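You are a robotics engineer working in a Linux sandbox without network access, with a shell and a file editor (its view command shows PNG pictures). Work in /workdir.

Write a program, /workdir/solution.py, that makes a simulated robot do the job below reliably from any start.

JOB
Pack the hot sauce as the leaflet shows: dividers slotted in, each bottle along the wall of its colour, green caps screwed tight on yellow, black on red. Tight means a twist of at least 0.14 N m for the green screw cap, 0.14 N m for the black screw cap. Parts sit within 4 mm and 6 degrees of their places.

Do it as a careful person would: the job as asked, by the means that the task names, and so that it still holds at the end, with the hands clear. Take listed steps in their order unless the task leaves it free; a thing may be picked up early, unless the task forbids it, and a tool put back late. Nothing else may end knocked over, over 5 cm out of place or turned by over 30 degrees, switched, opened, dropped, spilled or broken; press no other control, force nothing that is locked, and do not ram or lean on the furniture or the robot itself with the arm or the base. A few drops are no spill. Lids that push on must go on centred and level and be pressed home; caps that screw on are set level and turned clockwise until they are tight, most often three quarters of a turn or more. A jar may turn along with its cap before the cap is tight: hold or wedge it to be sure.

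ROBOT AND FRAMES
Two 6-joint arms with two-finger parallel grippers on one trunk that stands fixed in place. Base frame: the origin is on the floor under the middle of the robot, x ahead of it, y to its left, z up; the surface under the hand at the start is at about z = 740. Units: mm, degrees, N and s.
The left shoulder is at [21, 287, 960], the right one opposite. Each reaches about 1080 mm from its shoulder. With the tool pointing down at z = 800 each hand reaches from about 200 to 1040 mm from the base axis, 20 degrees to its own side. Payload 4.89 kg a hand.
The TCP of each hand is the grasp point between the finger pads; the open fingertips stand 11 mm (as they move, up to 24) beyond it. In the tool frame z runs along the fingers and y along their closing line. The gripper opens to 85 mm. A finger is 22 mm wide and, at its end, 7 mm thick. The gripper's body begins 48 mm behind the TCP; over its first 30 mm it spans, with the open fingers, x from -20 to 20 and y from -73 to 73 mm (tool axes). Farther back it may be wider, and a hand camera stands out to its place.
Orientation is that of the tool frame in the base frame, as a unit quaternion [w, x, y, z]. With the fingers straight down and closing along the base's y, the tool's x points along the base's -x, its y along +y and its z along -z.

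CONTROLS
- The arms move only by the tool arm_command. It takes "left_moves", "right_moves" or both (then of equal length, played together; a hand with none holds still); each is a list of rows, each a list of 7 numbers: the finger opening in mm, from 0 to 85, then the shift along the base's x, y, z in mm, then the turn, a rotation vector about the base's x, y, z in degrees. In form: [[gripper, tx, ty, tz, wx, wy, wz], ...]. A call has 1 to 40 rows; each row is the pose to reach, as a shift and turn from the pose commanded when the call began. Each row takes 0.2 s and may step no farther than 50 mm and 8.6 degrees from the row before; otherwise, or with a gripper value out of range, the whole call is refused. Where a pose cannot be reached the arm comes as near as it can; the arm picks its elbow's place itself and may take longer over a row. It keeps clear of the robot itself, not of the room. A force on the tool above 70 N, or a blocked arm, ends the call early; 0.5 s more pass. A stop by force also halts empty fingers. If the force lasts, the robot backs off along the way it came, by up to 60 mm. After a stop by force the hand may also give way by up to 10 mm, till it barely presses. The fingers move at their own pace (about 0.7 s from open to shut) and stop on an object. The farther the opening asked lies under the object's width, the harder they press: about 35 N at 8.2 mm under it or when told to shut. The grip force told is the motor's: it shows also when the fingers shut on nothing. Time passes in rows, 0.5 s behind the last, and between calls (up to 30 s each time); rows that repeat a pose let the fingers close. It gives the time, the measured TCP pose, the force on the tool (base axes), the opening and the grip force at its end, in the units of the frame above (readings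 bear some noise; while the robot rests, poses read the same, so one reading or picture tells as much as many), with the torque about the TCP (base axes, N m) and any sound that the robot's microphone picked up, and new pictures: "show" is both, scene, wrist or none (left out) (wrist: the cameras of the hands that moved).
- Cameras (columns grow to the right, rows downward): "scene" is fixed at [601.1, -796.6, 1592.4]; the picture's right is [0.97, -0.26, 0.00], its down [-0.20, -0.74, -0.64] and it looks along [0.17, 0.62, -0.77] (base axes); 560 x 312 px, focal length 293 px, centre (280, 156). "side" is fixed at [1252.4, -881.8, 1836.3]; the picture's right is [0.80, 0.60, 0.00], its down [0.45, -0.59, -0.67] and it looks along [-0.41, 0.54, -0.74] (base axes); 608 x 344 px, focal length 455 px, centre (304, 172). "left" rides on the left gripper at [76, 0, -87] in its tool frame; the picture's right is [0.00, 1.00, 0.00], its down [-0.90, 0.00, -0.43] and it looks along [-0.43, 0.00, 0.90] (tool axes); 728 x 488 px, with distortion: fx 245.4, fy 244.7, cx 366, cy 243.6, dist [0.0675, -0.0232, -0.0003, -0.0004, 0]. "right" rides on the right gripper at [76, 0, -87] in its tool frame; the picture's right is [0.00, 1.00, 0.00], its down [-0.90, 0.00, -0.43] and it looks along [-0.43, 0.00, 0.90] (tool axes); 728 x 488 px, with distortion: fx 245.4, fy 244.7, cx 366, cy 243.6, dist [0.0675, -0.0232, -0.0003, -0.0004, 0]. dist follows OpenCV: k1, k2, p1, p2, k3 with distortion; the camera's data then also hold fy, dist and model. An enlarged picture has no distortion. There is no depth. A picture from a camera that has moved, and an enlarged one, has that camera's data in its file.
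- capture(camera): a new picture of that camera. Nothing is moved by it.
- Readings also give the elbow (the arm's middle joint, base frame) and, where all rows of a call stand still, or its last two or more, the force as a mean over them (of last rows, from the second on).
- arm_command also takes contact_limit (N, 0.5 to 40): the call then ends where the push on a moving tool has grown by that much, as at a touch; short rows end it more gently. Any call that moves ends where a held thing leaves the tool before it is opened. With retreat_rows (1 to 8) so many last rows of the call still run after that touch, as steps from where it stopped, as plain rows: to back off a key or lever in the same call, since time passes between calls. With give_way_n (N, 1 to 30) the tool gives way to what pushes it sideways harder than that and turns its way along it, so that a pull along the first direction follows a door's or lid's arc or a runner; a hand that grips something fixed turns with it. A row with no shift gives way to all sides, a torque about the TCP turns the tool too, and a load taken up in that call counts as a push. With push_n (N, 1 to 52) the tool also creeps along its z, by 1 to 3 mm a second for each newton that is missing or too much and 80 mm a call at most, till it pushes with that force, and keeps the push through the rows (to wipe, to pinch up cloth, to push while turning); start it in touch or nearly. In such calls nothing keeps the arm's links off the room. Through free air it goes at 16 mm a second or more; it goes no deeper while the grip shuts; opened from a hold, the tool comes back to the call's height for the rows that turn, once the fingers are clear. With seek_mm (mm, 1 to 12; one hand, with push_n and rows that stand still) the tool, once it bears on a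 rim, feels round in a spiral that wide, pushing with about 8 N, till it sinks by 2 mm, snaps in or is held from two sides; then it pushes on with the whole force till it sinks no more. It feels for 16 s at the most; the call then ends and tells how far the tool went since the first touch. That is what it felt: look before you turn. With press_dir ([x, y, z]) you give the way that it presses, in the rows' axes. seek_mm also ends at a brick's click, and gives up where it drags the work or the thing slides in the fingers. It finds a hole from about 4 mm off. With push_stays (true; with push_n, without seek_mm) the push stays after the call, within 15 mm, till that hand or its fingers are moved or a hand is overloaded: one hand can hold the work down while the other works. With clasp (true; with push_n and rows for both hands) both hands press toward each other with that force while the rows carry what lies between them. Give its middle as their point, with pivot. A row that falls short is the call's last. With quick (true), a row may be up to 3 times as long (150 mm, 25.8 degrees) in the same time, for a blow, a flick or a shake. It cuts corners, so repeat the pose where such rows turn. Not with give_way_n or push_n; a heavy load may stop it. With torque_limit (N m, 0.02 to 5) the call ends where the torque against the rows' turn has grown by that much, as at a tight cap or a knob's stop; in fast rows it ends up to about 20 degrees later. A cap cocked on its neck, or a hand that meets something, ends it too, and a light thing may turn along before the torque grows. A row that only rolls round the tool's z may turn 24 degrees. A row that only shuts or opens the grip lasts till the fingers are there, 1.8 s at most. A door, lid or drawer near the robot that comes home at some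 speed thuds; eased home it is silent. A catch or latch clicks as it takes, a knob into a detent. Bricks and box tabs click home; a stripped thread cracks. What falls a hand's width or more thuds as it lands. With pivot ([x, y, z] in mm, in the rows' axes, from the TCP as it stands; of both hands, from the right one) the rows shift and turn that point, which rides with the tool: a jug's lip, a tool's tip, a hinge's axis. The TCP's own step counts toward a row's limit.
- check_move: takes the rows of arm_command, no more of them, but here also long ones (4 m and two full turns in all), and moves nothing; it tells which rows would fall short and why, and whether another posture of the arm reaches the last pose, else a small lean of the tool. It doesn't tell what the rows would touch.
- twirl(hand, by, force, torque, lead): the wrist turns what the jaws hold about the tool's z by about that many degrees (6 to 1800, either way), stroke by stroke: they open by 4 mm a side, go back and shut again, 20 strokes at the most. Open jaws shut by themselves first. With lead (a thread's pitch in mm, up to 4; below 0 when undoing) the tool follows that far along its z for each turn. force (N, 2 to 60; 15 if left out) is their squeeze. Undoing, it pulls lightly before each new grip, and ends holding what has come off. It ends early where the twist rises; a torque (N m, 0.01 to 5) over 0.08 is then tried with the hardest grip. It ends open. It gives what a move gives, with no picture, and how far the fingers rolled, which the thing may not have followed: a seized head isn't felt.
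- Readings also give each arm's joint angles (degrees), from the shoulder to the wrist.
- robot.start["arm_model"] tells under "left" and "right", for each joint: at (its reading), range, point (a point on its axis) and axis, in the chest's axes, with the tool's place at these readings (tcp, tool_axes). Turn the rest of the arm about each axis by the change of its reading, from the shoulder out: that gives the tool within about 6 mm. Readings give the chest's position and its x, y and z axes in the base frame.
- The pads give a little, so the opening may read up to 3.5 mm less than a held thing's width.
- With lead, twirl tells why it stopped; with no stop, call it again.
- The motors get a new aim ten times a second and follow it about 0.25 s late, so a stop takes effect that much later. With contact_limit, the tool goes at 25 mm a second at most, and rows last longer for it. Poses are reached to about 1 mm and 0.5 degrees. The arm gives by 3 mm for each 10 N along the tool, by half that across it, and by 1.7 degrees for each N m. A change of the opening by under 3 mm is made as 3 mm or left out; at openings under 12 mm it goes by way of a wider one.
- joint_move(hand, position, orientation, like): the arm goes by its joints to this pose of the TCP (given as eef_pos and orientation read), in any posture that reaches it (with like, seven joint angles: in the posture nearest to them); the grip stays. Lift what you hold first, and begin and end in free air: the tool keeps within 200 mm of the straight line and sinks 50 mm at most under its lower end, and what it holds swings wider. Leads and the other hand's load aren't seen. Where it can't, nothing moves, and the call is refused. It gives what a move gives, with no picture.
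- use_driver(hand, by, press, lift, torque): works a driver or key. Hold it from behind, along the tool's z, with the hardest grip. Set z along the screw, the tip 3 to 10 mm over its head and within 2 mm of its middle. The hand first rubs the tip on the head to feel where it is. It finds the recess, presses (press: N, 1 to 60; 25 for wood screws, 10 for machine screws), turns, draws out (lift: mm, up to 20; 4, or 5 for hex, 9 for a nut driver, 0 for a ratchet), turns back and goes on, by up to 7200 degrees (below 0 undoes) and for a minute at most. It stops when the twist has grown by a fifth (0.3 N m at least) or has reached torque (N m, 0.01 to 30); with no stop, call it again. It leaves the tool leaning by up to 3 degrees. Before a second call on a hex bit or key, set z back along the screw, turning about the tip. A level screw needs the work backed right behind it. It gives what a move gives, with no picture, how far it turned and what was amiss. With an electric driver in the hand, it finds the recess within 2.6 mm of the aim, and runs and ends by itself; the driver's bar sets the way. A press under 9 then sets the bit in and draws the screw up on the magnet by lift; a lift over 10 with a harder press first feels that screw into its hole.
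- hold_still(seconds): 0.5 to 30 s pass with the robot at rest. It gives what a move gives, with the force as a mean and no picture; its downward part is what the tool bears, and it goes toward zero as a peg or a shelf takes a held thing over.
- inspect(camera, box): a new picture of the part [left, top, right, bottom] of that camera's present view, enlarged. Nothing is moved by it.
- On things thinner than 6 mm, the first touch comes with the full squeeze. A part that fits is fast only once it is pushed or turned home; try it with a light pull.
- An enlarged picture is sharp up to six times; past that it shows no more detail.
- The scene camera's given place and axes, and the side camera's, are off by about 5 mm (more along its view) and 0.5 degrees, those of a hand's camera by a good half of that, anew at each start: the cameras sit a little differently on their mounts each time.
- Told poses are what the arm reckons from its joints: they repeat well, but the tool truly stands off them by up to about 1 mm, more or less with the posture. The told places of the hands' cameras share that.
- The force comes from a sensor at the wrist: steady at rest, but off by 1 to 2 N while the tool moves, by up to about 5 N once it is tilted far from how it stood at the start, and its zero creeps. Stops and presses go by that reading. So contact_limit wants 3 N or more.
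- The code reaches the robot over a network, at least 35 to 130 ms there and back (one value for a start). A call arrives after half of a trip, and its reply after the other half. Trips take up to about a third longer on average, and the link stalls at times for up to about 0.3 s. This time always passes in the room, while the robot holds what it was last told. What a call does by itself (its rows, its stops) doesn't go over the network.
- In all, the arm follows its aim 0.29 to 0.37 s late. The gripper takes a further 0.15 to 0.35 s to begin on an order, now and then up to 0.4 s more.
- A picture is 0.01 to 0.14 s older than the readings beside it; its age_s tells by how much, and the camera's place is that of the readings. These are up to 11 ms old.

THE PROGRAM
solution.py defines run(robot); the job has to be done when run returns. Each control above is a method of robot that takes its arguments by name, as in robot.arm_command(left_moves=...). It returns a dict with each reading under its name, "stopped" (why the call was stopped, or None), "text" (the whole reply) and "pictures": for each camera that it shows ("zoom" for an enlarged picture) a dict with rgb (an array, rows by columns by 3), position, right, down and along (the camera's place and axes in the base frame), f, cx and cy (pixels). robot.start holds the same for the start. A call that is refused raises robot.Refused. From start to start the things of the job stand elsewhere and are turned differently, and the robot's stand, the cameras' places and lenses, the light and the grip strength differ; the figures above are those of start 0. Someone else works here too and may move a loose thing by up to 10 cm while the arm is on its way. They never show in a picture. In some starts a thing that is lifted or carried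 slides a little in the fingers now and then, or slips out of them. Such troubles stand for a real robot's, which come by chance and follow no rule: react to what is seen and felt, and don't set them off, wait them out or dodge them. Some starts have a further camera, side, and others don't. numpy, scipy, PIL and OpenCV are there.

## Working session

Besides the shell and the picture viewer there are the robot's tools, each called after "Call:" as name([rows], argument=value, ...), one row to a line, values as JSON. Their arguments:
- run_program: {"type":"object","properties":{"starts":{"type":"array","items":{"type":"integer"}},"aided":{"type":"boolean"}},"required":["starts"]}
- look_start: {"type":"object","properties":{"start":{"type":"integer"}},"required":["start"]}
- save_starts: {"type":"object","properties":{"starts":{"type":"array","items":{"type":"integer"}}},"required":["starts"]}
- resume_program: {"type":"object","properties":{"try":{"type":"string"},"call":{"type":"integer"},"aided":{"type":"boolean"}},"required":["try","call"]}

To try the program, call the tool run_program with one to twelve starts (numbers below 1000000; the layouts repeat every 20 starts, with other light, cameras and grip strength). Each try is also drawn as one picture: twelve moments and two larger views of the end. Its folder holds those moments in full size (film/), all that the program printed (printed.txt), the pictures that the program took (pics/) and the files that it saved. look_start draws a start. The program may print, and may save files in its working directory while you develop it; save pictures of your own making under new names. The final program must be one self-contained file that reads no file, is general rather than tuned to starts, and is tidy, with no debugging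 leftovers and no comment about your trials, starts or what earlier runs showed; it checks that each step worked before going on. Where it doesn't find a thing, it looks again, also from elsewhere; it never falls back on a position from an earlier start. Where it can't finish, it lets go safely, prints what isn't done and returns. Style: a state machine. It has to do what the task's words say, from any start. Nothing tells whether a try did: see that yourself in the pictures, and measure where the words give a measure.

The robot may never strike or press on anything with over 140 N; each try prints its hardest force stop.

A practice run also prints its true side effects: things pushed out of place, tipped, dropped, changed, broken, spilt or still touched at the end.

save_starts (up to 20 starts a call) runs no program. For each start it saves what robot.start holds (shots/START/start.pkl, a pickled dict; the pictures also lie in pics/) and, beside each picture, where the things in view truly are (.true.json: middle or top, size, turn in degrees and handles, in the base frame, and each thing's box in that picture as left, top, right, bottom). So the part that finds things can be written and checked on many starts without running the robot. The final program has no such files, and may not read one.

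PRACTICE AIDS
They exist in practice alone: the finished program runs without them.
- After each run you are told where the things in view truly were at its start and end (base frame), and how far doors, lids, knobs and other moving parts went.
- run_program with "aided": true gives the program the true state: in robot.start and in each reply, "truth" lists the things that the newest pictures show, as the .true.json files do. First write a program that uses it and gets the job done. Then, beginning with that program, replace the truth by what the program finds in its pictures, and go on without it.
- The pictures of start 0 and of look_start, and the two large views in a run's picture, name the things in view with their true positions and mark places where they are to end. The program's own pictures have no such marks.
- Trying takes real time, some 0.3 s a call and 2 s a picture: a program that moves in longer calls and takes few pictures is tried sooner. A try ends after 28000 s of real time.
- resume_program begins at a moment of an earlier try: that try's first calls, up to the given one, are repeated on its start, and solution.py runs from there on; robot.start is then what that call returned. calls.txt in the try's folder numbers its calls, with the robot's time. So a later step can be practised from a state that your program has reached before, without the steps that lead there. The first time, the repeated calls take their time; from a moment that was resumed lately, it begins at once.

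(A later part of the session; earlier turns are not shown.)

```bash
cd /workdir && cat src/c_find.py
```

```text
# ---------------------------------------------------------------- finding things

class Chart:
    """Several views laid over each other on level grids, as if seen from above."""

    def __init__(self, views, centre=(680, 0), half=(450, 750), step=2.5, hiders=()):
        self.views, self.step = views, step
        self.free = [view.beside(hiders) for view in views]
        self.xs, self.ys = (np.arange(c - h, c + h, step) for c, h in zip(centre, half))

    def points(self, z):
        return lattice(self.xs, self.ys, [z]).reshape(len(self.xs), len(self.ys), 3)

    def layer(self, z, *features):
        """The mean over the views of each feature of the colours at this height."""
        points = self.points(z)
        total, count = np.zeros((len(features), *points.shape[:2]), np.float32), 0
        for view, free in zip(self.views, self.free):
            rays = view.rays(points)
            pixels = view.to_pixels(rays)
            rgb = view.sample(view.rgb, pixels)
            seen = view.shows(rays) & (view.sample(free, pixels) > 0.5)
            total += [feature(rgb) * seen for feature in features]
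            count = count + seen
        self.count = count
        return total / np.maximum(count, min(2, len(self.views))).astype(np.float32)

    def colour(self, z, *colours):
        return self.layer(z, *[lambda rgb, c=c: has_colour(rgb, c) for c in colours])

    def mean(self, image, inside, extent):
        """Averages round each cell over the offsets (x, y) for which inside holds."""
        span = np.arange(-int(extent / self.step), int(extent / self.step) + 1) * self.step
        kernel = np.float32(inside(*np.meshgrid(span, span, indexing="ij")))
        return cv2.filter2D(np.float32(image), -1, kernel / kernel.sum())

    def disc(self, image, radius, inner=-1):
        return self.mean(image, lambda x, y: (np.hypot(x, y) <= radius) & (np.hypot(x, y) > inner), radius)

    def bar(self, image, yaw, length, width, along=0.0, across=0.0):
        c, s = np.cos(np.radians(yaw)), np.sin(np.radians(yaw))

        def inside(x, y):
            edge = np.maximum(np.abs(c * x + s * y - along) - length / 2,
                              np.abs(c * y - s * x - across) - width / 2)
            return np.clip(0.5 - edge / self.step, 0, 1)

        return self.mean(image, inside, np.hypot(abs(along) + length / 2, abs(across) + width / 2) + 3)

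    def peaks(self, score, least, spacing):
        """The best cells, as (score, place, index), no two nearer than spacing."""
        score, grid, found = score.copy(), self.points(0), []
        while score.max() > least and len(found) < 16:
            index = np.unravel_index(score.argmax(), score.shape)
            found.append((score[index], grid[index], index))
            score[np.linalg.norm(grid - grid[index], axis=-1) < spacing] = -np.inf
        return found


def learn_tint(camera, views):
    """Takes the table's grey, which is the commonest colour in sight, as the camera's white."""
    table = lattice(np.arange(480, 900, 8), np.arange(-620, 620, 8), [TABLE])
    rgb = np.vstack([view.sample(view.raw, view.pixels(table)[None])[0][view.shows(view.rays(table))]
                     for view in views]) + 1.0
    hues = np.log(rgb[:, [0, 2]] / rgb[:, [1]])
    alike = cdist(hues[::len(hues) // 300], hues) < 0.04
    camera.tint = np.median(rgb[alike[alike.sum(1).argmax()]], 0)


def find_board(views):
    """The leaflet's leaning board as a cloud of points, from features that views share."""
    sift, features = cv2.SIFT_create(1200), []
    for view in views:
        keys, marks = sift.detectAndCompute(cv2.cvtColor(view.raw, cv2.COLOR_RGB2GRAY), None)
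        if len(keys) < 10:
            continue
        pixels = np.array([key.pt for key in keys])
        rays = (pixels - view.centre) / view.focal
        for _ in range(10):
            rays += 0.8 * (pixels - view.to_pixels(rays)) / view.focal
        seen = view.shows(rays)
        rays = np.c_[rays, np.ones(len(rays))] @ view.eye.axes.T
        features.append((view.eye.place, (rays / np.linalg.norm(rays, axis=1)[:, None])[seen], marks[seen]))
    cloud = []
    for k, (eye_a, rays_a, marks_a) in enumerate(features):
        for eye_b, rays_b, marks_b in features[:k]:
            for pair in cv2.BFMatcher().knnMatch(marks_a, marks_b, 2):
                if len(pair) == 2 and pair[0].distance < 0.8 * pair[1].distance:
                    a, b = rays_a[pair[0].queryIdx], rays_b[pair[0].trainIdx]
                    depth, miss = np.linalg.lstsq(np.c_[a, -b], eye_b - eye_a, rcond=None)[:2]
                    if a @ b < 0.97 and miss[0] < 16 and depth.min() > 100:
                        cloud.append(eye_a + a * depth[0])
    cloud = np.array([p for p in cloud if TABLE + 10 < p[2] < TABLE + 400]).reshape(-1, 3)
    board, chance = cloud[:0], np.random.default_rng(0)
    for _ in range(500 if len(cloud) > 3 else 0):
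        a, b, c = cloud[chance.choice(len(cloud), 3, replace=False)]
        normal = unit(np.cross(b - a, c - a))
        near = cloud[np.abs((cloud - a) @ normal) < 4]
        if 0.1 < abs(normal[2]) < 0.8 and len(near) > len(board):
            board = near
    if len(board) < 40:
        return None
    normal = np.linalg.svd(board - board.mean(0), full_matrices=False)[2][2]
    level = unit(np.cross(UP, normal * np.sign(normal[2])))
    slope = np.cross(normal * np.sign(normal[2]), level)
    frame = Pose(board.mean(0), np.c_[level, slope, np.cross(level, slope)])
    low, high = np.percentile(frame.local(board), (1.5, 98.5), axis=0)
    foot = (TABLE - frame.place[2]) / slope[2]
    return frame(lattice(np.arange(low[0] - 40, high[0] + 40, 4), np.arange(foot - 3, high[1] + 45, 4), [0]))


def find_carton(views):
    """The carton's rough pose; its y axis points to the red wall."""
    chart = Chart(views, step=4.0)
    red, yellow, tan = chart.colour(TABLE + CARTON[2], "red", "yellow", "tan")
    coloured, best = red + yellow + tan, (0.25, None)
    length, width = CARTON[:2]
    for yaw in range(0, 360, 5):
        walls = np.minimum(chart.bar(red, yaw, length, 6, 0, width / 2 - 4),
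                           chart.bar(yellow, yaw, length, 6, 0, 4 - width / 2))
        ends = np.minimum(*[chart.bar(tan, yaw, 6, width - 20, k * (length / 2 - 4)) for k in (-1, 1)])
        beyond = sum(chart.bar(coloured, yaw, length, 6, 0, k * (width / 2 + 8)) for k in (-1, 1))
        score = 0.7 * walls + 0.3 * ends - 0.1 * beyond
        for value, place, _ in chart.peaks(score, best[0], np.inf):
            best = (value, Pose(at_height(place, TABLE + MAT + CARTON[2] / 2), yawed(yaw)))
    return best[1]


def find_table(chart):
    """The outline of the table's top: the grey patches that reach in front of the robot."""
    patches, _ = ndimage.label(chart.disc(chart.colour(TABLE, "table")[0], 20) > 0.85)
    ahead = patches[:, np.abs(chart.ys) < 450]
    return cv2.convexHull(np.float32(chart.points(0)[np.isin(patches, ahead[ahead > 0])][:, :2]))


def find_racks(chart):
    """Poses of rack-sized tan oblongs, best first."""
    tan = chart.colour(TABLE + RACK[2], "tan")[0]
    length, width = RACK[:2] - 6
    scores = np.array([2 * chart.bar(tan, yaw, length, width) - 1.4 * chart.bar(tan, yaw, length + 24, width + 24)
                       for yaw in range(0, 180, 5)])
    return [Pose(at_height(place, TABLE + RACK[2] / 2), yawed(5 * scores[:, index[0], index[1]].argmax()))
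            for _, place, index in chart.peaks(scores.max(0), 0.55, 150)]


def find_standing_bottles(chart, colour):
    """Poses of bottles of this colour that stand on the table, best first."""
    foot, shoulder, neck, above = (chart.colour(TABLE + z, colour)[0] for z in (8, 95, 131, 175))
    score = (chart.disc(foot, 22) + chart.disc(shoulder, 21) + chart.disc(neck, 11)) / 3
    score += 0.15 - 0.2 * chart.disc(neck, 24, 16) - 0.2 * chart.disc(above, 12)
    return [Pose(at_height(place, TABLE + BOTTLE_HEIGHT / 2)) for _, place, _ in chart.peaks(score, 0.6, 45)]


def find_lying_bottles(chart, colour, hiders):
    """Poses of bottles of this colour that lie on the table or on the rack, best first.

    Along such a bottle follow each other: no glass, the foot, the label, the shoulder and the neck.
    """
    found = []
    for z in TABLE + BOTTLE_RADIUS + np.array([0, RACK[2]]):
        glass, label = chart.colour(z, colour, "cream")
        scores = np.array([np.min([chart.bar(glass, yaw, 18, 30, -55), chart.bar(glass, yaw, 34, 26, 26),
                                   1.3 * chart.bar(label, yaw, 26, 30, -17)], 0)
                           + (chart.bar(glass, yaw, 20, 12, 56) - chart.bar(glass, yaw, 20, 12, -86)) / 3
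                           for yaw in range(0, 360, 10)])
        for _, place, index in chart.peaks(scores.max(0), 0.55, 45):
            start = lying(at_height(place, z), 10 * scores[:, index[0], index[1]].argmax())
            for guess in (start, start * Pose(-UP * 28, DOWN)):
                pose, share = fit(chart.views, BOTTLE_BODY, guess, WARM, (10, 10, 3, 3, 3, 10), (14, 8, 4, 2), hiders)
                if share > 0.55:
                    found.append((share, pose.at(max(pose.place[2], TABLE + BOTTLE_RADIUS))))
    return [pose for _, pose in sorted(found, key=itemgetter(0), reverse=True)]


def find_spots(chart, colour, table):
    """Cap-sized spots of this colour within the table's outline, as (strength, place)."""
    z = TABLE + 10
    if colour == "green":
        spot, grey = chart.colour(z, "green", "grey")
    else:
        shade, grey = chart.layer(z, lambda rgb: np.log(rgb.max(-1) + 0.03), lambda rgb: has_colour(rgb, "grey"))
        shade[chart.count < 2] = shade.min()
        brush = cv2.getStructuringElement(cv2.MORPH_ELLIPSE, (int(24 / chart.step) * 2 + 1,) * 2)
        spot = np.tanh(cv2.morphologyEx(shade, cv2.MORPH_BLACKHAT, brush) / 0.5) * grey * (chart.count >= 2)
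    score = (chart.disc(spot, 17) - chart.disc(spot, 34, 24)) * (chart.disc(grey, 45, 25) > 0.3)
    inside = np.zeros(score.shape, np.uint8)
    cv2.fillConvexPoly(inside, np.int32((table[:, 0] - (chart.xs[0], chart.ys[0]))[:, ::-1] / chart.step), 1)
    return [(value, at_height(place, z)) for value, place, _ in chart.peaks(score * inside, 0.12, 30)]


def sweep(views, shape, poses, reach, step, hiders=()):
    """Shifts each pose over a level grid; gives the one whose outline lies best on edges, and how well."""
    span = np.arange(-reach, reach + step / 2, step)
    shifts = lattice(span, span, [0])
    total, count = np.zeros((2, len(poses), len(shifts)))
    for view in views:
        scale = view.eye.local(poses[0].place)[2] / view.focal[0]
        level = np.log(view.rgb + 0.04) @ np.float32((0.5, 0, 0.5))
        level = cv2.GaussianBlur(level, (0, 0), max(0.4 * step / abs(scale), 0.3))
        free = view.beside(hiders)
        for k, pose in enumerate(poses):
            own, along = silhouette(view, shape, pose)
            normal = view.pixels(pose(own + along)) - view.pixels(pose(own))
            normal = normal[:, ::-1] * (1, -1) / (np.linalg.norm(normal, axis=1, keepdims=True) + 1e-9)
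            normal *= max(0.7 * step / abs(scale), 1)
            rays = view.rays(pose(own) + shifts[:, None])
            pixels = view.to_pixels(rays)
            seen = view.shows(rays) * view.sample(free, pixels)
            contrast = np.abs(view.sample(level, pixels + normal) - view.sample(level, pixels - normal))
            total[k] += (contrast / (contrast + 0.12) * seen).mean(1)
            count[k] += seen.mean(1)
    score = total / np.maximum(count, min(len(views), 1.5))
    k, n = np.unravel_index(score.argmax(), score.shape)
    return poses[k].moved(shifts[n]), score[k, n]


def cap_postures(place, step):
    """The ways in which a cap can rest on the table or on the mat."""
    return [pose for ground in (TABLE, TABLE + MAT) for pose in [Pose(at_height(place, ground + CAP_HEIGHT / 2))] + [
        lying(at_height(place, ground + CAP_RADIUS), yaw) for yaw in range(0, 180, step)]]


def find_caps(chart, colour, table, hiders, carton):
    """Places of what has the colour and the outline of a cap, best first.

    Less is asked near the carton, as a cap shows only faintly on the dark mat there.
    """
    found = []
    for strength, place in find_spots(chart, colour, table):
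        views = [view for view in chart.views if view.shows(view.rays(place))]
        pose, score = sweep(views, CAP_SHAPE, cap_postures(place, 30), 8, 2, hiders)
        rank = strength + score + 0.25 * (apart(place, carton.place) < 260)
        if score > 0.5 and rank > 1.05:
            found.append((rank, pose.place))
    return [place for _, place in sorted(found, key=itemgetter(0), reverse=True)]


def find_cap(views, postures, reach, hiders=()):
    """The exact pose of a cap that rests about as in one of the postures; None if there is none."""
    pose, _ = sweep(views, CAP_SHAPE, postures, reach, 2, hiders)
    turns = [pose.moved(0, UP * angle) for angle in (0, -4, 4, -8, 8)]
    pose, score = sweep(views, CAP_SHAPE, turns, 2.1, 0.7, hiders)
    return pose if score > 0.45 else None


def hollowness(views, pose):
    """How much darker than its rim the middle of a cap's +z end is; middling if no view faces it."""
    steps, weights = [0.35], [1e-3]
    for view in views:
        facing = unit(view.eye.place - pose.place) @ pose.axes[:, 2]
        (inner, seen), (rim, _) = (view.colours(pose(rings((radius, CAP_HEIGHT / 2)))) for radius in (9.5, 13.2))
        if facing > 0.2 and seen.mean() > 0.5:
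            steps.append(np.median(np.log((rim.sum(1) + 0.02) / (inner.sum(1) + 0.02))[seen]))
            weights.append(facing ** 2)
    return np.average(steps, weights=weights)


def closed_end_first(views, pose):
    """The cap's pose, turned over if need be so that its +z end is the closed one."""
    return min(pose, pose * TURNED_OVER, key=lambda option: hollowness(views, option))


def find_mouth(views, expected, radius, hiders=()):
    """The standing bottle whose foil-sealed mouth is nearest to where one is expected."""
    chart = Chart(views, expected.place, (radius + 14, radius + 14), 1.0, hiders)
    warm = chart.layer(expected.place[2] + BOTTLE_HEIGHT / 2, lambda rgb: np.tanh(3 * rgb @ WARM))[0]
    lip = np.min([chart.bar(warm, yaw, 3, 8, 10) for yaw in range(0, 360, 60)], 0)
    score = 0.5 * (lip + chart.disc(warm, 11, 8.5)) - chart.disc(warm, 7)
    for _, place, _ in sorted(chart.peaks(score, 0.15, 15), key=lambda peak: apart(peak[1], expected.place)):
        start = Pose(at_height(place, expected.place[2]))
        pose, share = fit(views, FOIL_SHAPE, start, COOL, (4, 4, 1, 0, 0, 0), (2.5, 1.2), hiders)
        if share > 0.75:
            return pose
    return None


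def paleness(rgb):
    """Highest on bright cut card, and zero on grey."""
    return (rgb @ PALE) * (rgb[..., 0] > 1.12 * rgb[..., 2]) * (rgb[..., 1] > 0.6 * rgb[..., 0])


def top_edge(size):
    return DIVIDER_SHAPE[size][1::2]


def find_standing_dividers(views, centre, hiders=()):
    """Dividers that stand in the rack, as (size, pose), by their pale top edges."""
    chart, top = Chart(views, centre, (130, 130), 1.5, hiders), TABLE + RACK_FLOOR + DIVIDER_HEIGHT
    pale = chart.layer(top, paleness)[0]
    scores = []
    for yaw in range(0, 180, 2):
        ridge = chart.bar(pale, yaw, 24, 2) - np.maximum(*[chart.bar(pale, yaw, 24, 2, 0, k) for k in (-4.5, 4.5)])
        scores.append(chart.bar(np.clip(ridge, 0, 0.5), yaw, 95, 1.5))
    scores = np.array(scores)
    found = []
    for _, place, index in chart.peaks(scores.max(0), 0.12, 25):
        line = Pose(at_height(place, top), yawed(2 * scores[:, index[0], index[1]].argmax()))
        if any(abs(pose.local(line.place)[1]) < 18 and apart(pose.place, line.place) < 100 for _, pose in found):
            continue
        span = np.arange(-150.0, 151)
        level = []
        for view in views:
            rgb, seen = view.colours(line(lattice(span, (-4.5, 0, 4.5), [0]).reshape(-1, 3, 3)))
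            level.append(np.where(seen, paleness(rgb), np.nan))
        level = np.ma.masked_invalid(level).mean(0).filled(0)
        ridge = level[:, 1] - np.maximum(level[:, 0], level[:, 2])
        ridge = np.clip(ridge / max(np.median(ridge[110:190]), 0.05), 0, 1) - 0.45
        sums = {size: np.convolve(ridge, np.ones(int(length)), "same") for size, length in DIVIDER_LENGTH.items()}
        size = max(sums, key=lambda name: sums[name].max())
        start = line * Pose([span[sums[size].argmax()], 0, -DIVIDER_HEIGHT / 2])
        pose, share = fit(views, top_edge(size), start, PALE, (3, 3, 3, 0, 0, 2), (2.5, 1.5), hiders)
        if share > 0.6 and abs(pose.place[2] - start.place[2]) < 3:
            found.append((size, pose))
    return found


def find_card(chart):
    """Places where a patch of pale card shows, best first."""
    cards = [chart.colour(TABLE + z, "card")[0] for z in (3, 20, 45)]
    score = np.max([chart.disc(card, 24) - 2 * chart.disc(card, 150, 110) for card in cards], 0)
    return [at_height(place, TABLE + 25) for _, place, _ in chart.peaks(score, 0.25, 130)]


def find_fallen_divider(views, size, place, hiders):
    """The pose of a divider in any posture near a place; None if there is none.

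    Trial poses start where the views agree on card. The best are varied again and again, a little less each time.
    """
    half, count, chance = DIVIDER_SHAPE[size].max(0), 1500, np.random.default_rng(0)
    face = lattice(np.linspace(-1, 1, 8), [0], np.linspace(-1, 1, 5))
    border = face[np.abs(face).max(1) == 1]
    points = np.vstack([face * (half - 3), border * (half + 4)])
    weights = np.r_[np.full(len(face), 0.6 / len(face)), np.full(len(border), -0.4 / len(border))]
    cards = [np.float32(2.0 * has_colour(view.rgb, "card") - 1) * view.beside(hiders) for view in views]

    def cardness(points):
        rays = [view.rays(points) for view in views]
        return np.mean([view.sample(card, view.to_pixels(ray)) * view.shows(ray)
                        for view, card, ray in zip(views, cards, rays)], 0)

    places = at_height(place, TABLE) + chance.uniform((-120, -120, 0), (120, 120, 80), (20 * count, 3))
    places = places[np.argsort(-cardness(places[:, None])[:, 0])[:count // 5]].repeat(5, 0)
    turns = Rotation.from_euler("ZYX", chance.normal((0, 0, 90), (180, 20, 55), (count, 3)), degrees=True)
    for spread in np.geomspace(12, 0.4, 24):
        places += chance.normal(0, spread, (count, 3))
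        turns = Rotation.from_rotvec(chance.normal(0, spread, (count, 3)), degrees=True) * turns
        trials = places[:, None] + points @ turns.inv().as_matrix()
        score = cardness(trials) @ weights + np.minimum(trials[:, :len(face), 2].min(1) - TABLE, 0) / 20
        best = np.argsort(-score)[:count // 15].repeat(15)
        places, turns = places[best], turns[best]
    pose = Pose(places[0], turns[0].as_matrix())
    pose, _ = fit(views, DIVIDER_SHAPE[size], pose, PALE, (3, 3, 3, 3, 3, 3), (4, 2, 1), hiders)
    belief, pose = max(((slot_contrast(views, size, option) + 0.2 * option.axes[2, 2], option)
                        for option in (pose, pose * TURNED_OVER)), key=itemgetter(0))
    return pose if score.max() > 0.4 and belief > 0.15 else None


def slot_contrast(views, size, pose):
    """How much a divider at this pose would differ, where its slots are, from the card beside them."""
    slots = lattice((-CELL / 2, CELL / 2), [0], range(4, 26, 3)) if size == "long" else lattice([0], [0], range(-25, -3, 3))
    contrast = []
    for view in views:
        rgb, seen = view.colours(pose(slots[:, None] + lattice((-8, -1, 0, 1, 8), [0], [0])))
        level = paleness(rgb)
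        contrast += list((level[:, ::4].min(1) - level[:, 1:4].min(1))[seen.all(1)])
    return np.mean(contrast or [0])
```

```bash
cd /workdir && cat src/d_move.py
```

```text
# ---------------------------------------------------------------- moving

class Trouble(Exception):
    """A step has not gone as it should."""


class Arm:
    """One arm with its gripper and its camera. aim is the pose last commanded."""

    def __init__(self, robot, name):
        self.robot, self.name, self.reading = robot, name, robot.start
        self.side = 1 if name == "left" else -1
        self.base = np.array([60.0, 420.0 * self.side, 960.0])
        self.aim, self.grip, self.loaded = self.pose, min(float(self.read("opening")), 85.0), False
        self.camera = Camera()
        self.finder = self.look()
        self.mounting = self.pose.inverse() * self.finder.told

    def read(self, key):
        return np.array(self.reading[f"{self.name}_{key}"], float)

    @property
    def pose(self):
        return Pose(self.read("eef_pos"), Rotation.from_quat(np.roll(self.read("orientation"), -1)).as_matrix())

    def wrist(self, place, along):
        """The wrist's middle, the direction of the link that leads to it, and the elbow's axis."""
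        middle = place - 242 * along
        offset = np.degrees(np.arcsin(min(134 / apart(middle, self.base), 1)))
        axis = yawed(heading(middle - self.base) + self.side * offset)[:, 1]
        return middle, unit(np.cross(along, axis)), axis

    def roll(self, tool):
        """The angle of the last joint, counterclockwise as seen from behind the tool."""
        link = self.wrist(tool.place, tool.axes[:, 2])[1]
        return heading(-link @ tool.axes)

    def rolled(self, place, along, roll):
        link = self.wrist(place, along)[1]
        x = turn(-along * roll) @ -link
        return Pose(place, np.c_[x, np.cross(along, x), along])

    def margin(self, tool):
        """How far a pose lies within the arm's reach, and clear of the trunk and the other arm."""
        middle, link, axis = self.wrist(tool.place, tool.axes[:, 2])
        if abs(axis @ tool.axes[:, 2]) > 0.93:
            return -1.0
        span = np.linalg.norm(np.cross(middle - 100 * link - self.base, axis))
        return min(812 - span, span - 170, tool.place[0] - 290, middle[0] - 230, self.side * middle[1] + 300)

    def within_reach(self, tool):
        roll, inward = self.roll(tool), unit(at_height(self.base - tool.place, 0))
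        for back in range(0, 600, 5):
            nearer = self.rolled(tool.place + back * inward, tool.axes[:, 2], roll)
            if self.margin(nearer) >= 0:
                return nearer
        return tool

    def line(self, start, goal, step):
        """Evenly spaced poses that lead to the goal without winding the last joint past its end."""
        first, last = self.roll(start), self.roll(goal)
        a, b = start.axes[:, 2], goal.axes[:, 2]
        swing = unit(np.cross(a, b)) * angle_between(a, b)
        count = max(int(np.ceil(np.linalg.norm(goal.place - start.place) / step)), 1)
        while True:
            poses = [self.rolled(start.place + (goal.place - start.place) * t, turn(swing * t) @ a,
                                 first + (last - first) * t) for t in np.linspace(0, 1, count + 1)]
            widest = max(np.linalg.norm(turn_vector(q.axes @ p.axes.T)) for p, q in zip(poses, poses[1:]))
            if widest < 8 and abs(last - first) < 90 * count:
                return poses[1:]
            count = max(int(count * widest / 7.5), count + 1)

    def send(self, rows, **options):
        """Plays rows of shift and turn; tells whether the limit that was asked for ended them."""
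        moves = [[float(value) for value in (self.grip, *row)] for row in rows]
        self.reading = self.robot.arm_command(**{f"{self.name}_moves": moves}, **options)
        stopped, short = self.reading["stopped"], "out of reach" in self.reading["text"]
        self.aim = self.pose if stopped or short else self.aim.moved(rows[-1][:3], rows[-1][3:])
        if self.loaded and (self.read("opening") < 1 or "left the tool" in (stopped or "")):
            self.loaded = False
            raise Trouble("the part slipped out of the fingers")
        if short or (stopped and "asked" not in stopped):
            raise Trouble(f"the {self.name} arm was held up")
        return bool(stopped)

    def rows_to(self, poses):
        return [[*(pose.place - self.aim.place), *turn_vector(pose.axes @ self.aim.axes.T)] for pose in poses]

    def move(self, *goals, step=None, **options):
        """Goes through the goals in straight lines; tells whether a touch ended the move."""
        poses = [self.aim]
        for goal in goals:
            poses += self.line(poses[-1], goal, step or (25 if self.loaded else 40))
        poses = poses[1:] + poses[-1:]
        for k in range(0, len(poses), 20):
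            if self.send(self.rows_to(poses[k:k + 20]), **options):
                return True
        if np.linalg.norm(self.pose.place - self.aim.place) > 1.6:
            self.aim = self.pose
        return False

    def press(self, goal):
        """Aims at a pose that contact keeps the tool from reaching."""
        self.send(self.rows_to(self.line(self.aim, goal, 4) + [goal]))

    def rise(self, by):
        self.move(self.within_reach(self.aim.moved(UP * by)))

    def feel_down(self, goal, force):
        return self.move(goal, step=4, contact_limit=force)

    def set_grip(self, opening):
        if opening != self.grip:
            self.grip, self.loaded = opening, False
            self.send([np.zeros(6)])

    def look(self, points=None):
        """A picture of the camera; with points, an enlarged one of the part that shows them."""
        if points is None:
            picture = self.robot.capture(camera=self.name)["pictures"][self.name]
        else:
            self.finder.told = self.pose * self.mounting
            pixels, size = self.finder.pixels(points), self.finder.size
            low = np.clip(pixels.min(0) - 6, 0, size - 30)
            high = np.clip(pixels.max(0) + 6, low + 30, size)
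            box = [int(value) for value in (*low, *high)]
            picture = self.robot.inspect(camera=self.name, box=box)["pictures"]["zoom"]
        return View(picture, self.camera, self.grip or float(self.read("opening")) + 10)


def skin(size):
    """Points on the faces of a box."""
    points = lattice(*[np.linspace(-s / 2, s / 2, int(s / 6) + 2) for s in size])
    return points[(np.abs(points) > np.divide(size, 2) - 0.01).any(1)]


def bottle_radius(z):
    return np.interp(z, (15, 33, 48), (BOTTLE_RADIUS, 19.5, 12))


CARTON_SKIN = np.array([p for p in skin(CARTON) if (np.abs(p[:2]) > CARTON[:2] / 2 - 0.01).any()])
RACK_SKIN = skin(RACK)
BOTTLE_SKIN = rings(*[(bottle_radius(z), z) for z in range(-70, 71, 7)], count=18)


class Thing:
    """A divider, bottle or cap; its sort is its size or its colour."""

    def __init__(self, kind, sort, pose, examined=False):
        self.kind, self.sort, self.pose, self.examined, self.pushes = kind, sort, pose, examined, []
        self.shape = {"bottle": BOTTLE_SHAPE, "cap": CAP_SHAPE}.get(kind, DIVIDER_SHAPE.get(sort))
        self.size = np.ptp(self.shape, axis=0)
        self.skin = {"bottle": BOTTLE_SKIN, "cap": CAP_SHAPE}.get(kind, skin(self.size))

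    def __str__(self):
        return f"{self.sort} {self.kind}"

    @property
    def hull(self):
        return self.pose(self.shape)

    @property
    def upright(self):
        return self.pose.tilt < 8

    def gap(self, points, pose=None):
        """How far the nearest of the points lies outside the thing; below zero if it lies inside."""
        local, radius = (pose or self.pose).local(points), self.size[1] / 2
        beyond = np.abs(local) - self.size / 2 + (radius, radius, 0)
        across, along = np.hypot(*np.maximum(beyond[:, :2], 0).T), beyond[:, 2]
        across -= bottle_radius(local[:, 2]) if self.kind == "bottle" else radius
        return (np.hypot(np.maximum(across, 0), np.maximum(along, 0)) + np.minimum(np.maximum(across, along), 0)).min()


def above(tool, lift):
    """The tool's pose raised as steeply as can be without a shift along the closing line."""
    return tool.moved(lift * unit(UP - tool.axes[2, 1] * tool.axes[:, 1]))


class Clearance:
    """How near the hand, its wrist and what it holds come to the table and to obstacles."""

    def __init__(self, arm, obstacles, opening, load=None, hold=None):
        self.arm, self.obstacles, self.load, self.hold = arm, obstacles, load, hold
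        half, tip = opening / 2, np.interp(opening, (60, 72), (FINGERTIP, 18.5))
        # Each box of the hand: x from, x to, half width, z from, z to.
        boxes = np.array([(-11, 11, half + 8, 0, tip), (-13, 13, half + 20, -20, 0),
                          (-20, 20, min(73, half + 42), -48, -20), (-20, 20, 73, -78, -48),
                          (-42, 42, 42, -240, -78), (42, 100, 45, -112, -72)])
        self.middles = np.c_[boxes[:, :2].mean(1), np.zeros(len(boxes)), boxes[:, 3:].mean(1)]
        self.halves = np.c_[np.ptp(boxes[:, :2], axis=1) / 2, boxes[:, 2], np.ptp(boxes[:, 3:], axis=1) / 2]
        self.tips, self.body = np.split(np.vstack([m + corners(2 * h) for m, h in zip(self.middles, self.halves)]), [8])

    def __call__(self, tool):
        middle, link, axis = self.arm.wrist(tool.place, tool.axes[:, 2])
        joints = np.array([middle, middle - 100 * link, middle - 100 * link + self.arm.side * 134 * axis])
        gaps = [tool(self.body)[:, 2].min() - TABLE, joints[:, 2].min() - 62 - TABLE]
        gaps.append(cdist(joints, self.obstacles).min() - 62)
        near = self.obstacles[cdist([tool.place], self.obstacles)[0] < 260]
        if len(near):
            beyond = np.abs(tool.local(near)[:, None] - self.middles) - self.halves
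            gaps.append(np.linalg.norm(np.maximum(beyond, 0), axis=2).min())
        if self.load:
            held = tool * self.hold
            gaps.append(held(self.load.shape)[:, 2].min() - TABLE)
            if len(near):
                gaps.append(self.load.gap(near, held))
        return min(gaps)

    def route(self, start, goal):
        """The shortest way up, across or round, and down that keeps clear of everything."""
        arm = self.arm
        ends = [(end.place, self(end) - 1) for end in (start, goal)]
        lowest, least_margin = max(start.place[2], goal.place[2]), min(arm.margin(start) - 1, 0)
        bends = [goal] + [end.moved(radius * yawed(angle)[:, 0]) for end in (start, goal)
                          for radius in (70, 150) for angle in range(0, 360, 30)]
        options = sorted(product(range(0, 300, 15), bends), key=lambda option: 2 * option[0] + sum(
            apart(option[1].place, end.place) for end in (start, goal)))

        def fits(pose, gap):
            needed = min(gap, *[least + apart(pose.place, place) / 4 for place, least in ends])
            return arm.margin(pose) >= least_margin and self(pose) >= needed

        @cache
        def ascent(pose, rise):
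            """Straight up as far as the arm reaches, then drawn in toward it."""
            top = pose.at(lowest + rise)
            steep = [pose, *takewhile(lambda step: arm.margin(step) >= 0, arm.line(pose, top, 15))]
            return [pose, steep[-1], arm.within_reach(top)]

        @cache
        def clear(a, b, gap):
            return all(fits(pose, gap) for pose in [b] + arm.line(a, b, 15))

        for gap, (rise, bend) in product((15, 8) if self.load else (30, 15, 8), options):
            way = ascent(start, rise) + ascent(bend, rise)[-1:] + ascent(goal, rise)[::-1]
            if all(clear(way[k], way[k + 1], gap) for k in (0, 1, 5, 4, 3, 2)):
                return [pose for last, pose in zip(way, way[1:])
                        if not np.allclose(pose(np.eye(3)), last(np.eye(3)), atol=1e-3)] or [goal]
        raise Trouble("there is no clear way for the hand")

    def effort(self, tool, lift, room=3):
        """How awkward it is to come down to this pose from above; infinite if less room than this is left."""
        tilt = angle_between(tool.axes[:, 2], -UP)
        if tilt > 62 or tool(self.tips)[:, 2].min() < TABLE - 4.5:
            return np.inf
        margin = min(self.arm.margin(tool), self.arm.margin(above(tool, lift)))
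        roll = abs(self.arm.roll(tool))
        if margin < 0 or roll > 165 or (gap := min(self(tool), self(above(tool, lift / 2)))) < room:
            return np.inf
        return (4 * max(15 - gap, 0) + 0.3 * max(30 - margin, 0) + tilt + 100 * abs(tool.axes[2, 1])
                + roll / 30 + apart(tool.place, self.arm.base) / 50)
```

```bash
cd /workdir && sed -n 1,420p src/e_job.py
```

```text
# ---------------------------------------------------------------- the job

SURVEY_HEIGHT = 1130.0
MEETING_PLACE = (560.0, 0.0, 1020.0)
TIGHT = 0.2
LAST_ROLL = 160.0
CUE = {"green": GREEN, "black": DARK}


class Seat:
    """The place of one part, in the carton's frame."""

    def __init__(self, kind, sort, x, y, yaw=0):
        height = {"divider": DIVIDER_HEIGHT / 2, "bottle": BOTTLE_HEIGHT / 2, "cap": BOTTLE_HEIGHT - 5}[kind]
        self.kind, self.sort, self.filled = kind, sort, False
        self.local = Pose((x, y, CARTON_FLOOR - CARTON[2] / 2 + height), yawed(yaw))

    def __str__(self):
        return f"{self.sort} {self.kind}"


def leaflet():
    """The seats in the order in which the leaflet fills them."""
    cells = [(colour, k * CELL, side * CELL / 2) for colour, side in (("red", 1), ("yellow", -1)) for k in (-1, 0, 1)]
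    return ([Seat("divider", "long", 0, 0)] + [Seat("divider", "short", k * CELL / 2, 0, 90) for k in (-1, 1)]
            + [Seat("bottle", colour, x, y) for colour, x, y in cells]
            + [Seat("cap", CAP_FOR[colour], x, y) for colour, x, y in cells])


class Grip:
    """A way to hold a thing: at a site on it, the tool leaning from the site's z about the closing line.

    back is how far the TCP stays behind the site; width is the opening that the thing leaves.
    """

    def __init__(self, site, lean, back, opening, width):
        self.hold = (site * Pose((0, 0, 0), turn((0, lean, 0))) * Pose(UP * back, DOWN)).inverse()
        self.opening, self.width = opening, width


def divider_grip(lean, along=0):
    return Grip(Pose((along, 0, 22)), lean, 14, 22, 2.8)


def grips_for(thing):
    if thing.kind == "divider":
        return [divider_grip(lean) for lean in (0, 15, -15)]
    if thing.kind == "bottle" and thing.upright:
        return [Grip(Pose(UP * 62), lean, 15.7, 45, 21.8) for lean in (0, 12, -12, 24, -24)]
    if thing.kind == "bottle":
        return [Grip(Pose(UP * height), lean, 13, 60, 44.5) for height in (-12, 4, -32)
                for lean in (60, -60, -45, 90, -90, 120, -120)]
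    if thing.upright:
        leans = ((0, 18), (15, 20.3), (30, 23))
    elif thing.pose.tilt > 135:
        leans = ((150, 23), (135, 25))
    else:
        leans = ((50, 21), (60, 22), (90, 16), (120, 22))
    return [Grip(AS_IT_IS, lean, back, 45, 29.4) for angle, back in leans for lean in {angle, -angle}]


def edge_grips(divider):
    """Grips on the long edges of a divider that lies flat or is propped up a little."""
    pose, grips = divider.pose, []
    across = pose.axes[:, 2]
    bank = across[2] if abs(across[2]) < 0.14 else 0
    closing = unit(at_height(across, 0)) + UP * bank
    x = unit(np.cross(closing, UP))
    axes = np.c_[x, unit(closing), np.cross(x, unit(closing))]
    width = DIVIDER_HEIGHT * across @ axes[:, 1]
    for along, yaw in product(np.linspace(-1, 1, 17) * (divider.size[0] / 2 - 9), (0, 180)):
        middle = pose((along, 0, 0)) - UP * abs(across[2] - bank) * DIVIDER_HEIGHT / 2
        grips.append(Grip(pose.inverse() * Pose(middle, axes @ yawed(yaw)), 0, 16, width + 7, width))
    return grips if abs(pose.axes[2, 1]) > 0.88 else []


def spins(thing):
    """The turns about its own axis that leave a thing as it is."""
    return [Pose((0, 0, 0), yawed(angle)) for angle in range(0, 360, 180 if thing.kind == "divider" else 15)]


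class Transfer:
    """How one thing is taken, where it is brought, and the state that brings it there."""

    def __init__(self, thing, arm, grip, pick_spin, errand, goal, goal_spin, seat=None):
        self.thing, self.arm, self.grip, self.hold, self.pick_spin = thing, arm, grip, grip.hold, pick_spin
        self.errand, self.goal, self.goal_spin, self.seat = errand, goal, goal_spin, seat

    @property
    def pick(self):
        return self.thing.pose * self.pick_spin * self.hold.inverse()

    @property
    def hover(self):
        return above(self.pick, hover_lift(self.thing, self.pick))

    def tool_for(self, goal):
        return goal * self.goal_spin * self.hold.inverse()


def hover_lift(thing, tool):
    """How far above a grasp the fingertips are well clear of the thing."""
    return thing.hull[:, 2].max() - tool(lattice((-11, 11), [0], [FINGERTIP]))[:, 2].min() + 14


def entry_height(thing, seat):
    """How far above its goal a thing is brought before it is lowered."""
    return 25 if seat is None else 50 if thing.kind == "cap" else CARTON[2] - CARTON_FLOOR + 14


class Job:
    """The state machine: each state does one step and returns the next state."""

    def __init__(self, robot):
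        self.robot = robot
        self.arms = [Arm(robot, name) for name in HANDS]
        self.seats = leaflet()
        self.table = self.carton = self.board = self.rack = self.transfer = self.chart = None
        self.things, self.doubts = [], []
        self.troubles = self.searches = self.attempts = 0
        self.problem, self.chance = None, np.random.default_rng(0)

    def run(self):
        state = self.get_bearings
        while state:
            try:
                state = state()
            except (Trouble, self.robot.Refused, ValueError, cv2.error) as trouble:
                self.problem = trouble
                state = None if state == self.finish else self.finish if state == self.give_up else self.recover

    # ------------------------------------------------------------ the room as it is known

    def due(self):
        """The empty seats of the leaflet's next step."""
        empty = [seat for seat in self.seats if not seat.filled]
        return [seat for seat in empty if str(seat) == str(empty[0])]

    def packed(self):
        return [Thing(seat.kind, seat.sort, self.carton * seat.local) for seat in self.seats if seat.filled]

    def obstacles(self, without=None, carton=True):
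        clouds = [thing.pose(thing.skin) for thing in self.things if thing is not without]
        clouds.append(self.rack(RACK_SKIN) if self.rack else [(0, 0, 0)])
        if self.board is not None:
            clouds.append(self.board[::3])
        if carton and self.carton:
            clouds += [self.carton(CARTON_SKIN)] + [thing.pose(thing.skin) for thing in self.packed()]
        return np.vstack(clouds)

    def higher_than(self, thing):
        """The obstacles round a thing, without what it rests on."""
        points = self.obstacles(thing)
        return points[points[:, 2] > thing.hull[:, 2].min() + 2]

    def bottle_hulls(self, without=None):
        return [thing.hull for thing in self.things + self.packed() if thing.kind == "bottle" and thing is not without]

    def hiders(self, place=None, without=None):
        """The large things, which may stand between a camera and what it looks for at a place."""
        solids = self.bottle_hulls(without)
        solids += [thing.pose(thing.shape * (1, 2, 1)) for thing in self.things + self.packed()
                   if thing.kind == "divider" and thing is not without]
        if self.board is not None:
            solids.append(self.board[self.board[:, 2] > TABLE + 40])
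        if place is None or not self.over_carton(place):
            solids.append(self.carton(CARTON_SHAPE))
        return solids

    def over_carton(self, place):
        return (np.abs(self.carton.local(place))[:2] < CARTON[:2] / 2).all()

    def nearest_arm(self, place):
        return min(self.arms, key=lambda arm: apart(arm.base, place))

    def travel(self, arm, goal):
        for other in self.arms:
            if other is not arm and not other.loaded:
                self.park(other)
        self.go(arm, goal)

    def go(self, arm, goal):
        load = (self.transfer.thing, self.transfer.hold) if arm.loaded else ()
        clearance = Clearance(arm, self.obstacles(), max(arm.grip, arm.read("opening")), *load)
        arm.move(*clearance.route(arm.aim, goal))

    def park(self, arm):
        rest = Pose((430, 440 * arm.side, 1080), DOWN)
        if np.linalg.norm(arm.aim.place - rest.place) > 20:
            self.go(arm, rest)

    def look_from(self, arm, tool, points=None):
        """A picture from this pose, or from as little above it as leaves the hand room."""
        clearance = Clearance(arm, self.obstacles(), arm.grip)
        for rise in range(0, 300, 20):
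            pose = arm.within_reach(tool.moved(UP * rise))
            if clearance(pose) > 20:
                break
        self.travel(arm, pose)
        return arm.look(points)

    def look_around(self, place, width):
        """Enlarged pictures of a place from four sides."""
        arm, views = self.nearest_arm(place), []
        for yaw in (45, 135, 225, 315):
            axes = yawed(wrap(yaw + 90, 180)) @ DOWN
            tool = Pose(place + 170 * (UP + yawed(yaw)[:, 0]), axes) * Pose((-60, 0, 0))
            views.append(self.look_from(arm, tool, place + corners((width, width, 40))))
        return views

    def overview(self):
        """Pictures of the whole table; each fruitless search shifts the viewpoints."""
        shift = ((0, 0), (-60, 90), (70, -70), (-110, -110))[self.searches % 4]
        views = []
        for arm in self.arms:
            arm.set_grip(85.0)
            outer, inner = (330, 100) if arm.side > 0 else (-380, -140)
            for x, y, lean in ((520, outer, 0), (520, inner, 0), (780, inner, -12), (780, outer, -12)):
                tool = Pose((x + shift[0], y + shift[1], SURVEY_HEIGHT), turn((0, lean, 0)) @ DOWN)
                views.append(self.look_from(arm, tool))
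        return views

    def look_at_carton(self, arm, hiders=()):
        """Follows the carton, which is loose, by its rim."""
        view = arm.look(self.carton(corners(CARTON + (14, 14, 0))[1::2]))
        pose, share = fit([view], CARTON_SHAPE, self.carton, WARM, (5, 5, 0, 0, 0, 3), (6, 3, 1.5),
                          self.bottle_hulls() + list(hiders))
        if share < 0.45:
            raise Trouble("the carton is not where it was")
        self.carton = pose
        return view

    def measure(self, arm, thing):
        """The thing's exact pose, from close by; None if it is not there."""
        if thing.kind == "bottle" and thing.upright:
            mouth = thing.pose * Pose(UP * BOTTLE_HEIGHT / 2)
            return find_mouth([arm.look(mouth(corners((70, 70, 1))))], thing.pose, 12)
        if thing.kind == "bottle":
            hiders = [self.carton(CARTON_SHAPE)] + [other.hull for other in self.things if other is not thing]
            pose, share = fit([arm.look()], BOTTLE_BODY, thing.pose, WARM, (6, 6, 0, 0, 0, 4), (8, 4, 2), hiders)
        elif thing.kind == "cap":
            view = arm.look(thing.pose.place + corners((64, 64, 20)))
            if 45 < thing.pose.tilt < 135:
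                return find_cap([view], [thing.pose.moved(0, UP * angle) for angle in (0, -12, 12)], 10)
            pose, share = fit([view], CAP_SHAPE, thing.pose, CUE[thing.sort], (6, 6, 0, 0, 0, 0), (7, 3, 1.5))
            pose = closed_end_first([view], pose)
        else:
            shape = top_edge(thing.sort) if thing.pose.tilt < 60 else thing.shape
            pose, share = fit([arm.look()], shape, thing.pose, PALE, (3, 3, 0, 0, 0, 1), (5, 2, 1))
        return pose if share > 0.6 else None

    def in_sight(self, arm, thing):
        """Whether a part shows at its pose in the carton."""
        if thing.kind == "cap":
            top = thing.pose(rings(*[(radius, CAP_HEIGHT / 2) for radius in (7, 9, 11)]))
            rgb, seen = arm.look(thing.pose(corners((64, 64, 20)))).colours(top)
            return (has_colour(rgb, "green" if thing.sort == "green" else "grey") & seen).mean() > 0.7
        pose = self.measure(arm, thing)
        return pose is not None and apart(pose.place, thing.pose.place) < 8

    # ------------------------------------------------------------ finding the parts

    def get_bearings(self):
        """Finds the carton and the leaflet, and learns how each camera sits on its hand."""
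        for arm in self.arms:
            arm.move(arm.aim.at(SURVEY_HEIGHT))
        views = self.overview()
        for arm in self.arms:
            learn_tint(arm.camera, [view for view in views if view.camera is arm.camera])
        self.board, carton = find_board(views), find_carton(views)
        if carton is None:
            self.searches += 1
            raise Trouble("the carton is not to be seen")
        self.carton = carton
        self.take_stock(views)
        for arm in reversed(self.arms):
            own = [view for view in views if view.camera is arm.camera]
            for roll, height in ((-140, 960), (-50, 990), (50, 960), (140, 990)):
                tool = arm.rolled(at_height(carton.place, height), -UP, roll)
                own.append(self.look_from(arm, tool * Pose((-48, 0, 0)), carton(corners(CARTON + (24, 24, 0))[1::2])))
            self.carton, share = fit(own, CARTON_SHAPE, self.carton, WARM, (10, 10, 0.3, 1, 1, 5), (10, 6, 3, 1.5),
                                     self.bottle_hulls(), [arm.camera])
            self.carton = Pose(self.carton.place, yawed(self.carton.yaw))
            if share < 0.4:
                self.carton = None
                raise Trouble("the carton's rim is not to be made out")
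        self.take_stock(views)
        return self.find_dividers

    def survey(self):
        views = self.overview()
        self.carton = max((fit(views, CARTON_SHAPE, start, WARM, (8, 8, 0, 0, 0, 4), (10, 6, 3), self.bottle_hulls())
                           for start in (self.carton, find_carton(views)) if start), key=itemgetter(1))[0]
        self.take_stock(views)
        return self.find_dividers

    def take_stock(self, views):
        """Lists the loose bottles and caps that the views show."""
        self.things = []
        hiders = [self.carton(CARTON_SHAPE), *self.bottle_hulls()]
        self.chart = Chart(views, hiders=hiders)
        self.table = find_table(self.chart)
        self.rack = self.rack or next((rack for rack in find_racks(self.chart) if self.is_vacant(rack.place)), None)
        for colour in CAP_FOR:
            for start in find_standing_bottles(self.chart, colour):
                pose, share = fit(views, BOTTLE_BODY, start, WARM, (10, 10, 0, 0, 0, 0), (14, 8, 4), hiders)
                if share > 0.4:
                    self.note(Thing("bottle", colour, pose))
        hiders = self.hiders()
        chart = Chart(views, hiders=hiders)
        for colour in CAP_FOR:
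            for pose in find_lying_bottles(chart, colour, hiders) if self.lacks("bottle", colour) else ():
                if self.lacks("bottle", colour):
                    self.note(Thing("bottle", colour, pose))
        hiders = self.hiders()
        chart = Chart(views, hiders=hiders)
        for colour in CUE:
            for place in find_caps(chart, colour, self.table, hiders, self.carton):
                if self.lacks("cap", colour):
                    self.note(Thing("cap", colour, Pose(at_height(place, TABLE + CAP_HEIGHT / 2))))

    def lacks(self, kind, sort):
        """Whether fewer such things are known for sure than there are empty seats for them."""
        name = f"{sort} {kind}"
        known = sum(str(thing) == name and not self.doubted(thing) for thing in self.things)
        return known < sum(str(seat) == name and not seat.filled for seat in self.seats)

    def doubted(self, thing):
        """How often there has been trouble with a thing at this place."""
        return sum(apart(thing.pose.place, place) < 15 for place in self.doubts)

    def note(self, thing):
        """Adds a thing that has been seen, unless it would share its room with another."""
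        core = thing.pose(thing.shape / 2)
        if self.is_vacant(thing.pose.place) and all(other.gap(core) > 0 for other in self.things):
            self.things.append(thing)

    def inset(self, place):
        """How far a place lies within the table's edge."""
        return cv2.pointPolygonTest(self.table, (float(place[0]), float(place[1])), True)

    def is_vacant(self, place):
        """Whether this place is on the table, clear of the carton and the leaflet."""
        on_board = self.board is not None and cdist([place[:2]], self.board[:, :2]).min() < 5
        return self.inset(place) > -15 and not (self.over_carton(place) or on_board)

    def find_dividers(self):
        """Looks closely at the rack, from three places."""
        if self.rack and self.lacking_dividers():
            place = self.rack.place
            arm, views = self.nearest_arm(place), []
            for yaw, shift in ((0, (-70, 0, 0)), (-90 * arm.side, (-50, -40 * arm.side, 0)), (0, (-10, 0, 0))):
                tool = Pose(at_height(place, 950), yawed(yaw) @ DOWN) * Pose(shift)
                views.append(self.look_from(arm, tool, self.rack(corners(RACK + (50, 50, 100))[1::2])))
            for size, pose in find_standing_dividers(views, place, [self.carton(CARTON_SHAPE)]):
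                self.note(Thing("divider", size, pose))
        return self.look_into_carton

    def look_into_carton(self):
        """Looks whether a part that is due, and nowhere to be seen, has got into one of the empty places."""
        for due, seat in product(self.due()[:1], self.seats):
            if seat.filled or seat.kind != due.kind or not self.lacks(due.kind, due.sort):
                continue
            thing = Thing(due.kind, due.sort, self.carton * seat.local)
            arm, grip = self.nearest_arm(thing.pose.place), grips_for(thing)[0]
            self.transfer = Transfer(thing, arm, grip, AS_IT_IS, None, thing.pose, AS_IT_IS, seat)
            self.look_from(arm, Pose(at_height(thing.pose.place, 970), DOWN) * Pose((-30, 0, 0)))
            if not self.in_sight(arm, thing) or (thing.kind == "divider" and seat.sort != due.sort):
                continue
            if seat.sort != due.sort:
                thing.pose = thing.pose.moved(UP * CAP_TRAVEL * (thing.kind == "cap"))
                self.things.append(thing)
            elif thing.kind == "cap":
                self.regrip(thing.pose.place, LAST_ROLL)
                return self.screw
            else:
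                return self.check_seat
        return self.find_fallen_dividers if self.lacking_dividers() else self.choose

    def lacking_dividers(self):
        return [size for size in DIVIDER_LENGTH if self.lacks("divider", size)]

    def find_fallen_dividers(self):
        """Looks from all sides where pale card shows near the rack or the carton, then at these two."""
        homes = [at_height(home.place, TABLE + 25) for home in (self.rack, self.carton) if home]
        places = [place for place in find_card(Chart(self.chart.views, hiders=self.hiders()))
                  if min(apart(place, home) for home in homes) < 330 and self.inset(place) > 40]
        for place in places[:2] + homes:
            views = self.look_around(place, 240) if self.lacking_dividers() else None
            for size in self.lacking_dividers():
                if pose := find_fallen_divider(views, size, place, self.hiders(place)):
                    self.things.append(Thing("divider", size, pose, examined=True))
        return self.choose

    # ------------------------------------------------------------ taking a part

    def choose(self):
        """Picks the part for the leaflet's next step, and a hand and grip for it."""
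        if not (seats := self.due()):
            return self.finish
        things = [thing for thing in self.things if str(thing) == str(seats[0])]
        things.sort(key=lambda thing: (self.doubted(thing), apart(thing.pose.place, self.carton.place)))
        self.attempts += 1
        if things and self.attempts % 12 == 0:
            raise Trouble(f"the {things[0]} is getting no nearer to its place")
        for thing in things:
            seats.sort(key=lambda seat: -apart(self.carton(seat.local.place), thing.pose.place))
            self.transfer = next(filter(None, self.ways(thing, seats)), None)
            if self.transfer:
                return self.approach
            self.doubts.append(thing.pose.place)
        self.searches += 1
        raise Trouble(f"no {seats[0]} is within reach")

    def ways(self, thing, seats):
        """Transfers by preference: to a seat, into a better posture, into the open, or making room."""
        errand, grips = self.set_on if thing.kind == "cap" else self.insert, grips_for(thing)
        for seat in seats if thing.upright or thing.kind == "divider" else ():
```

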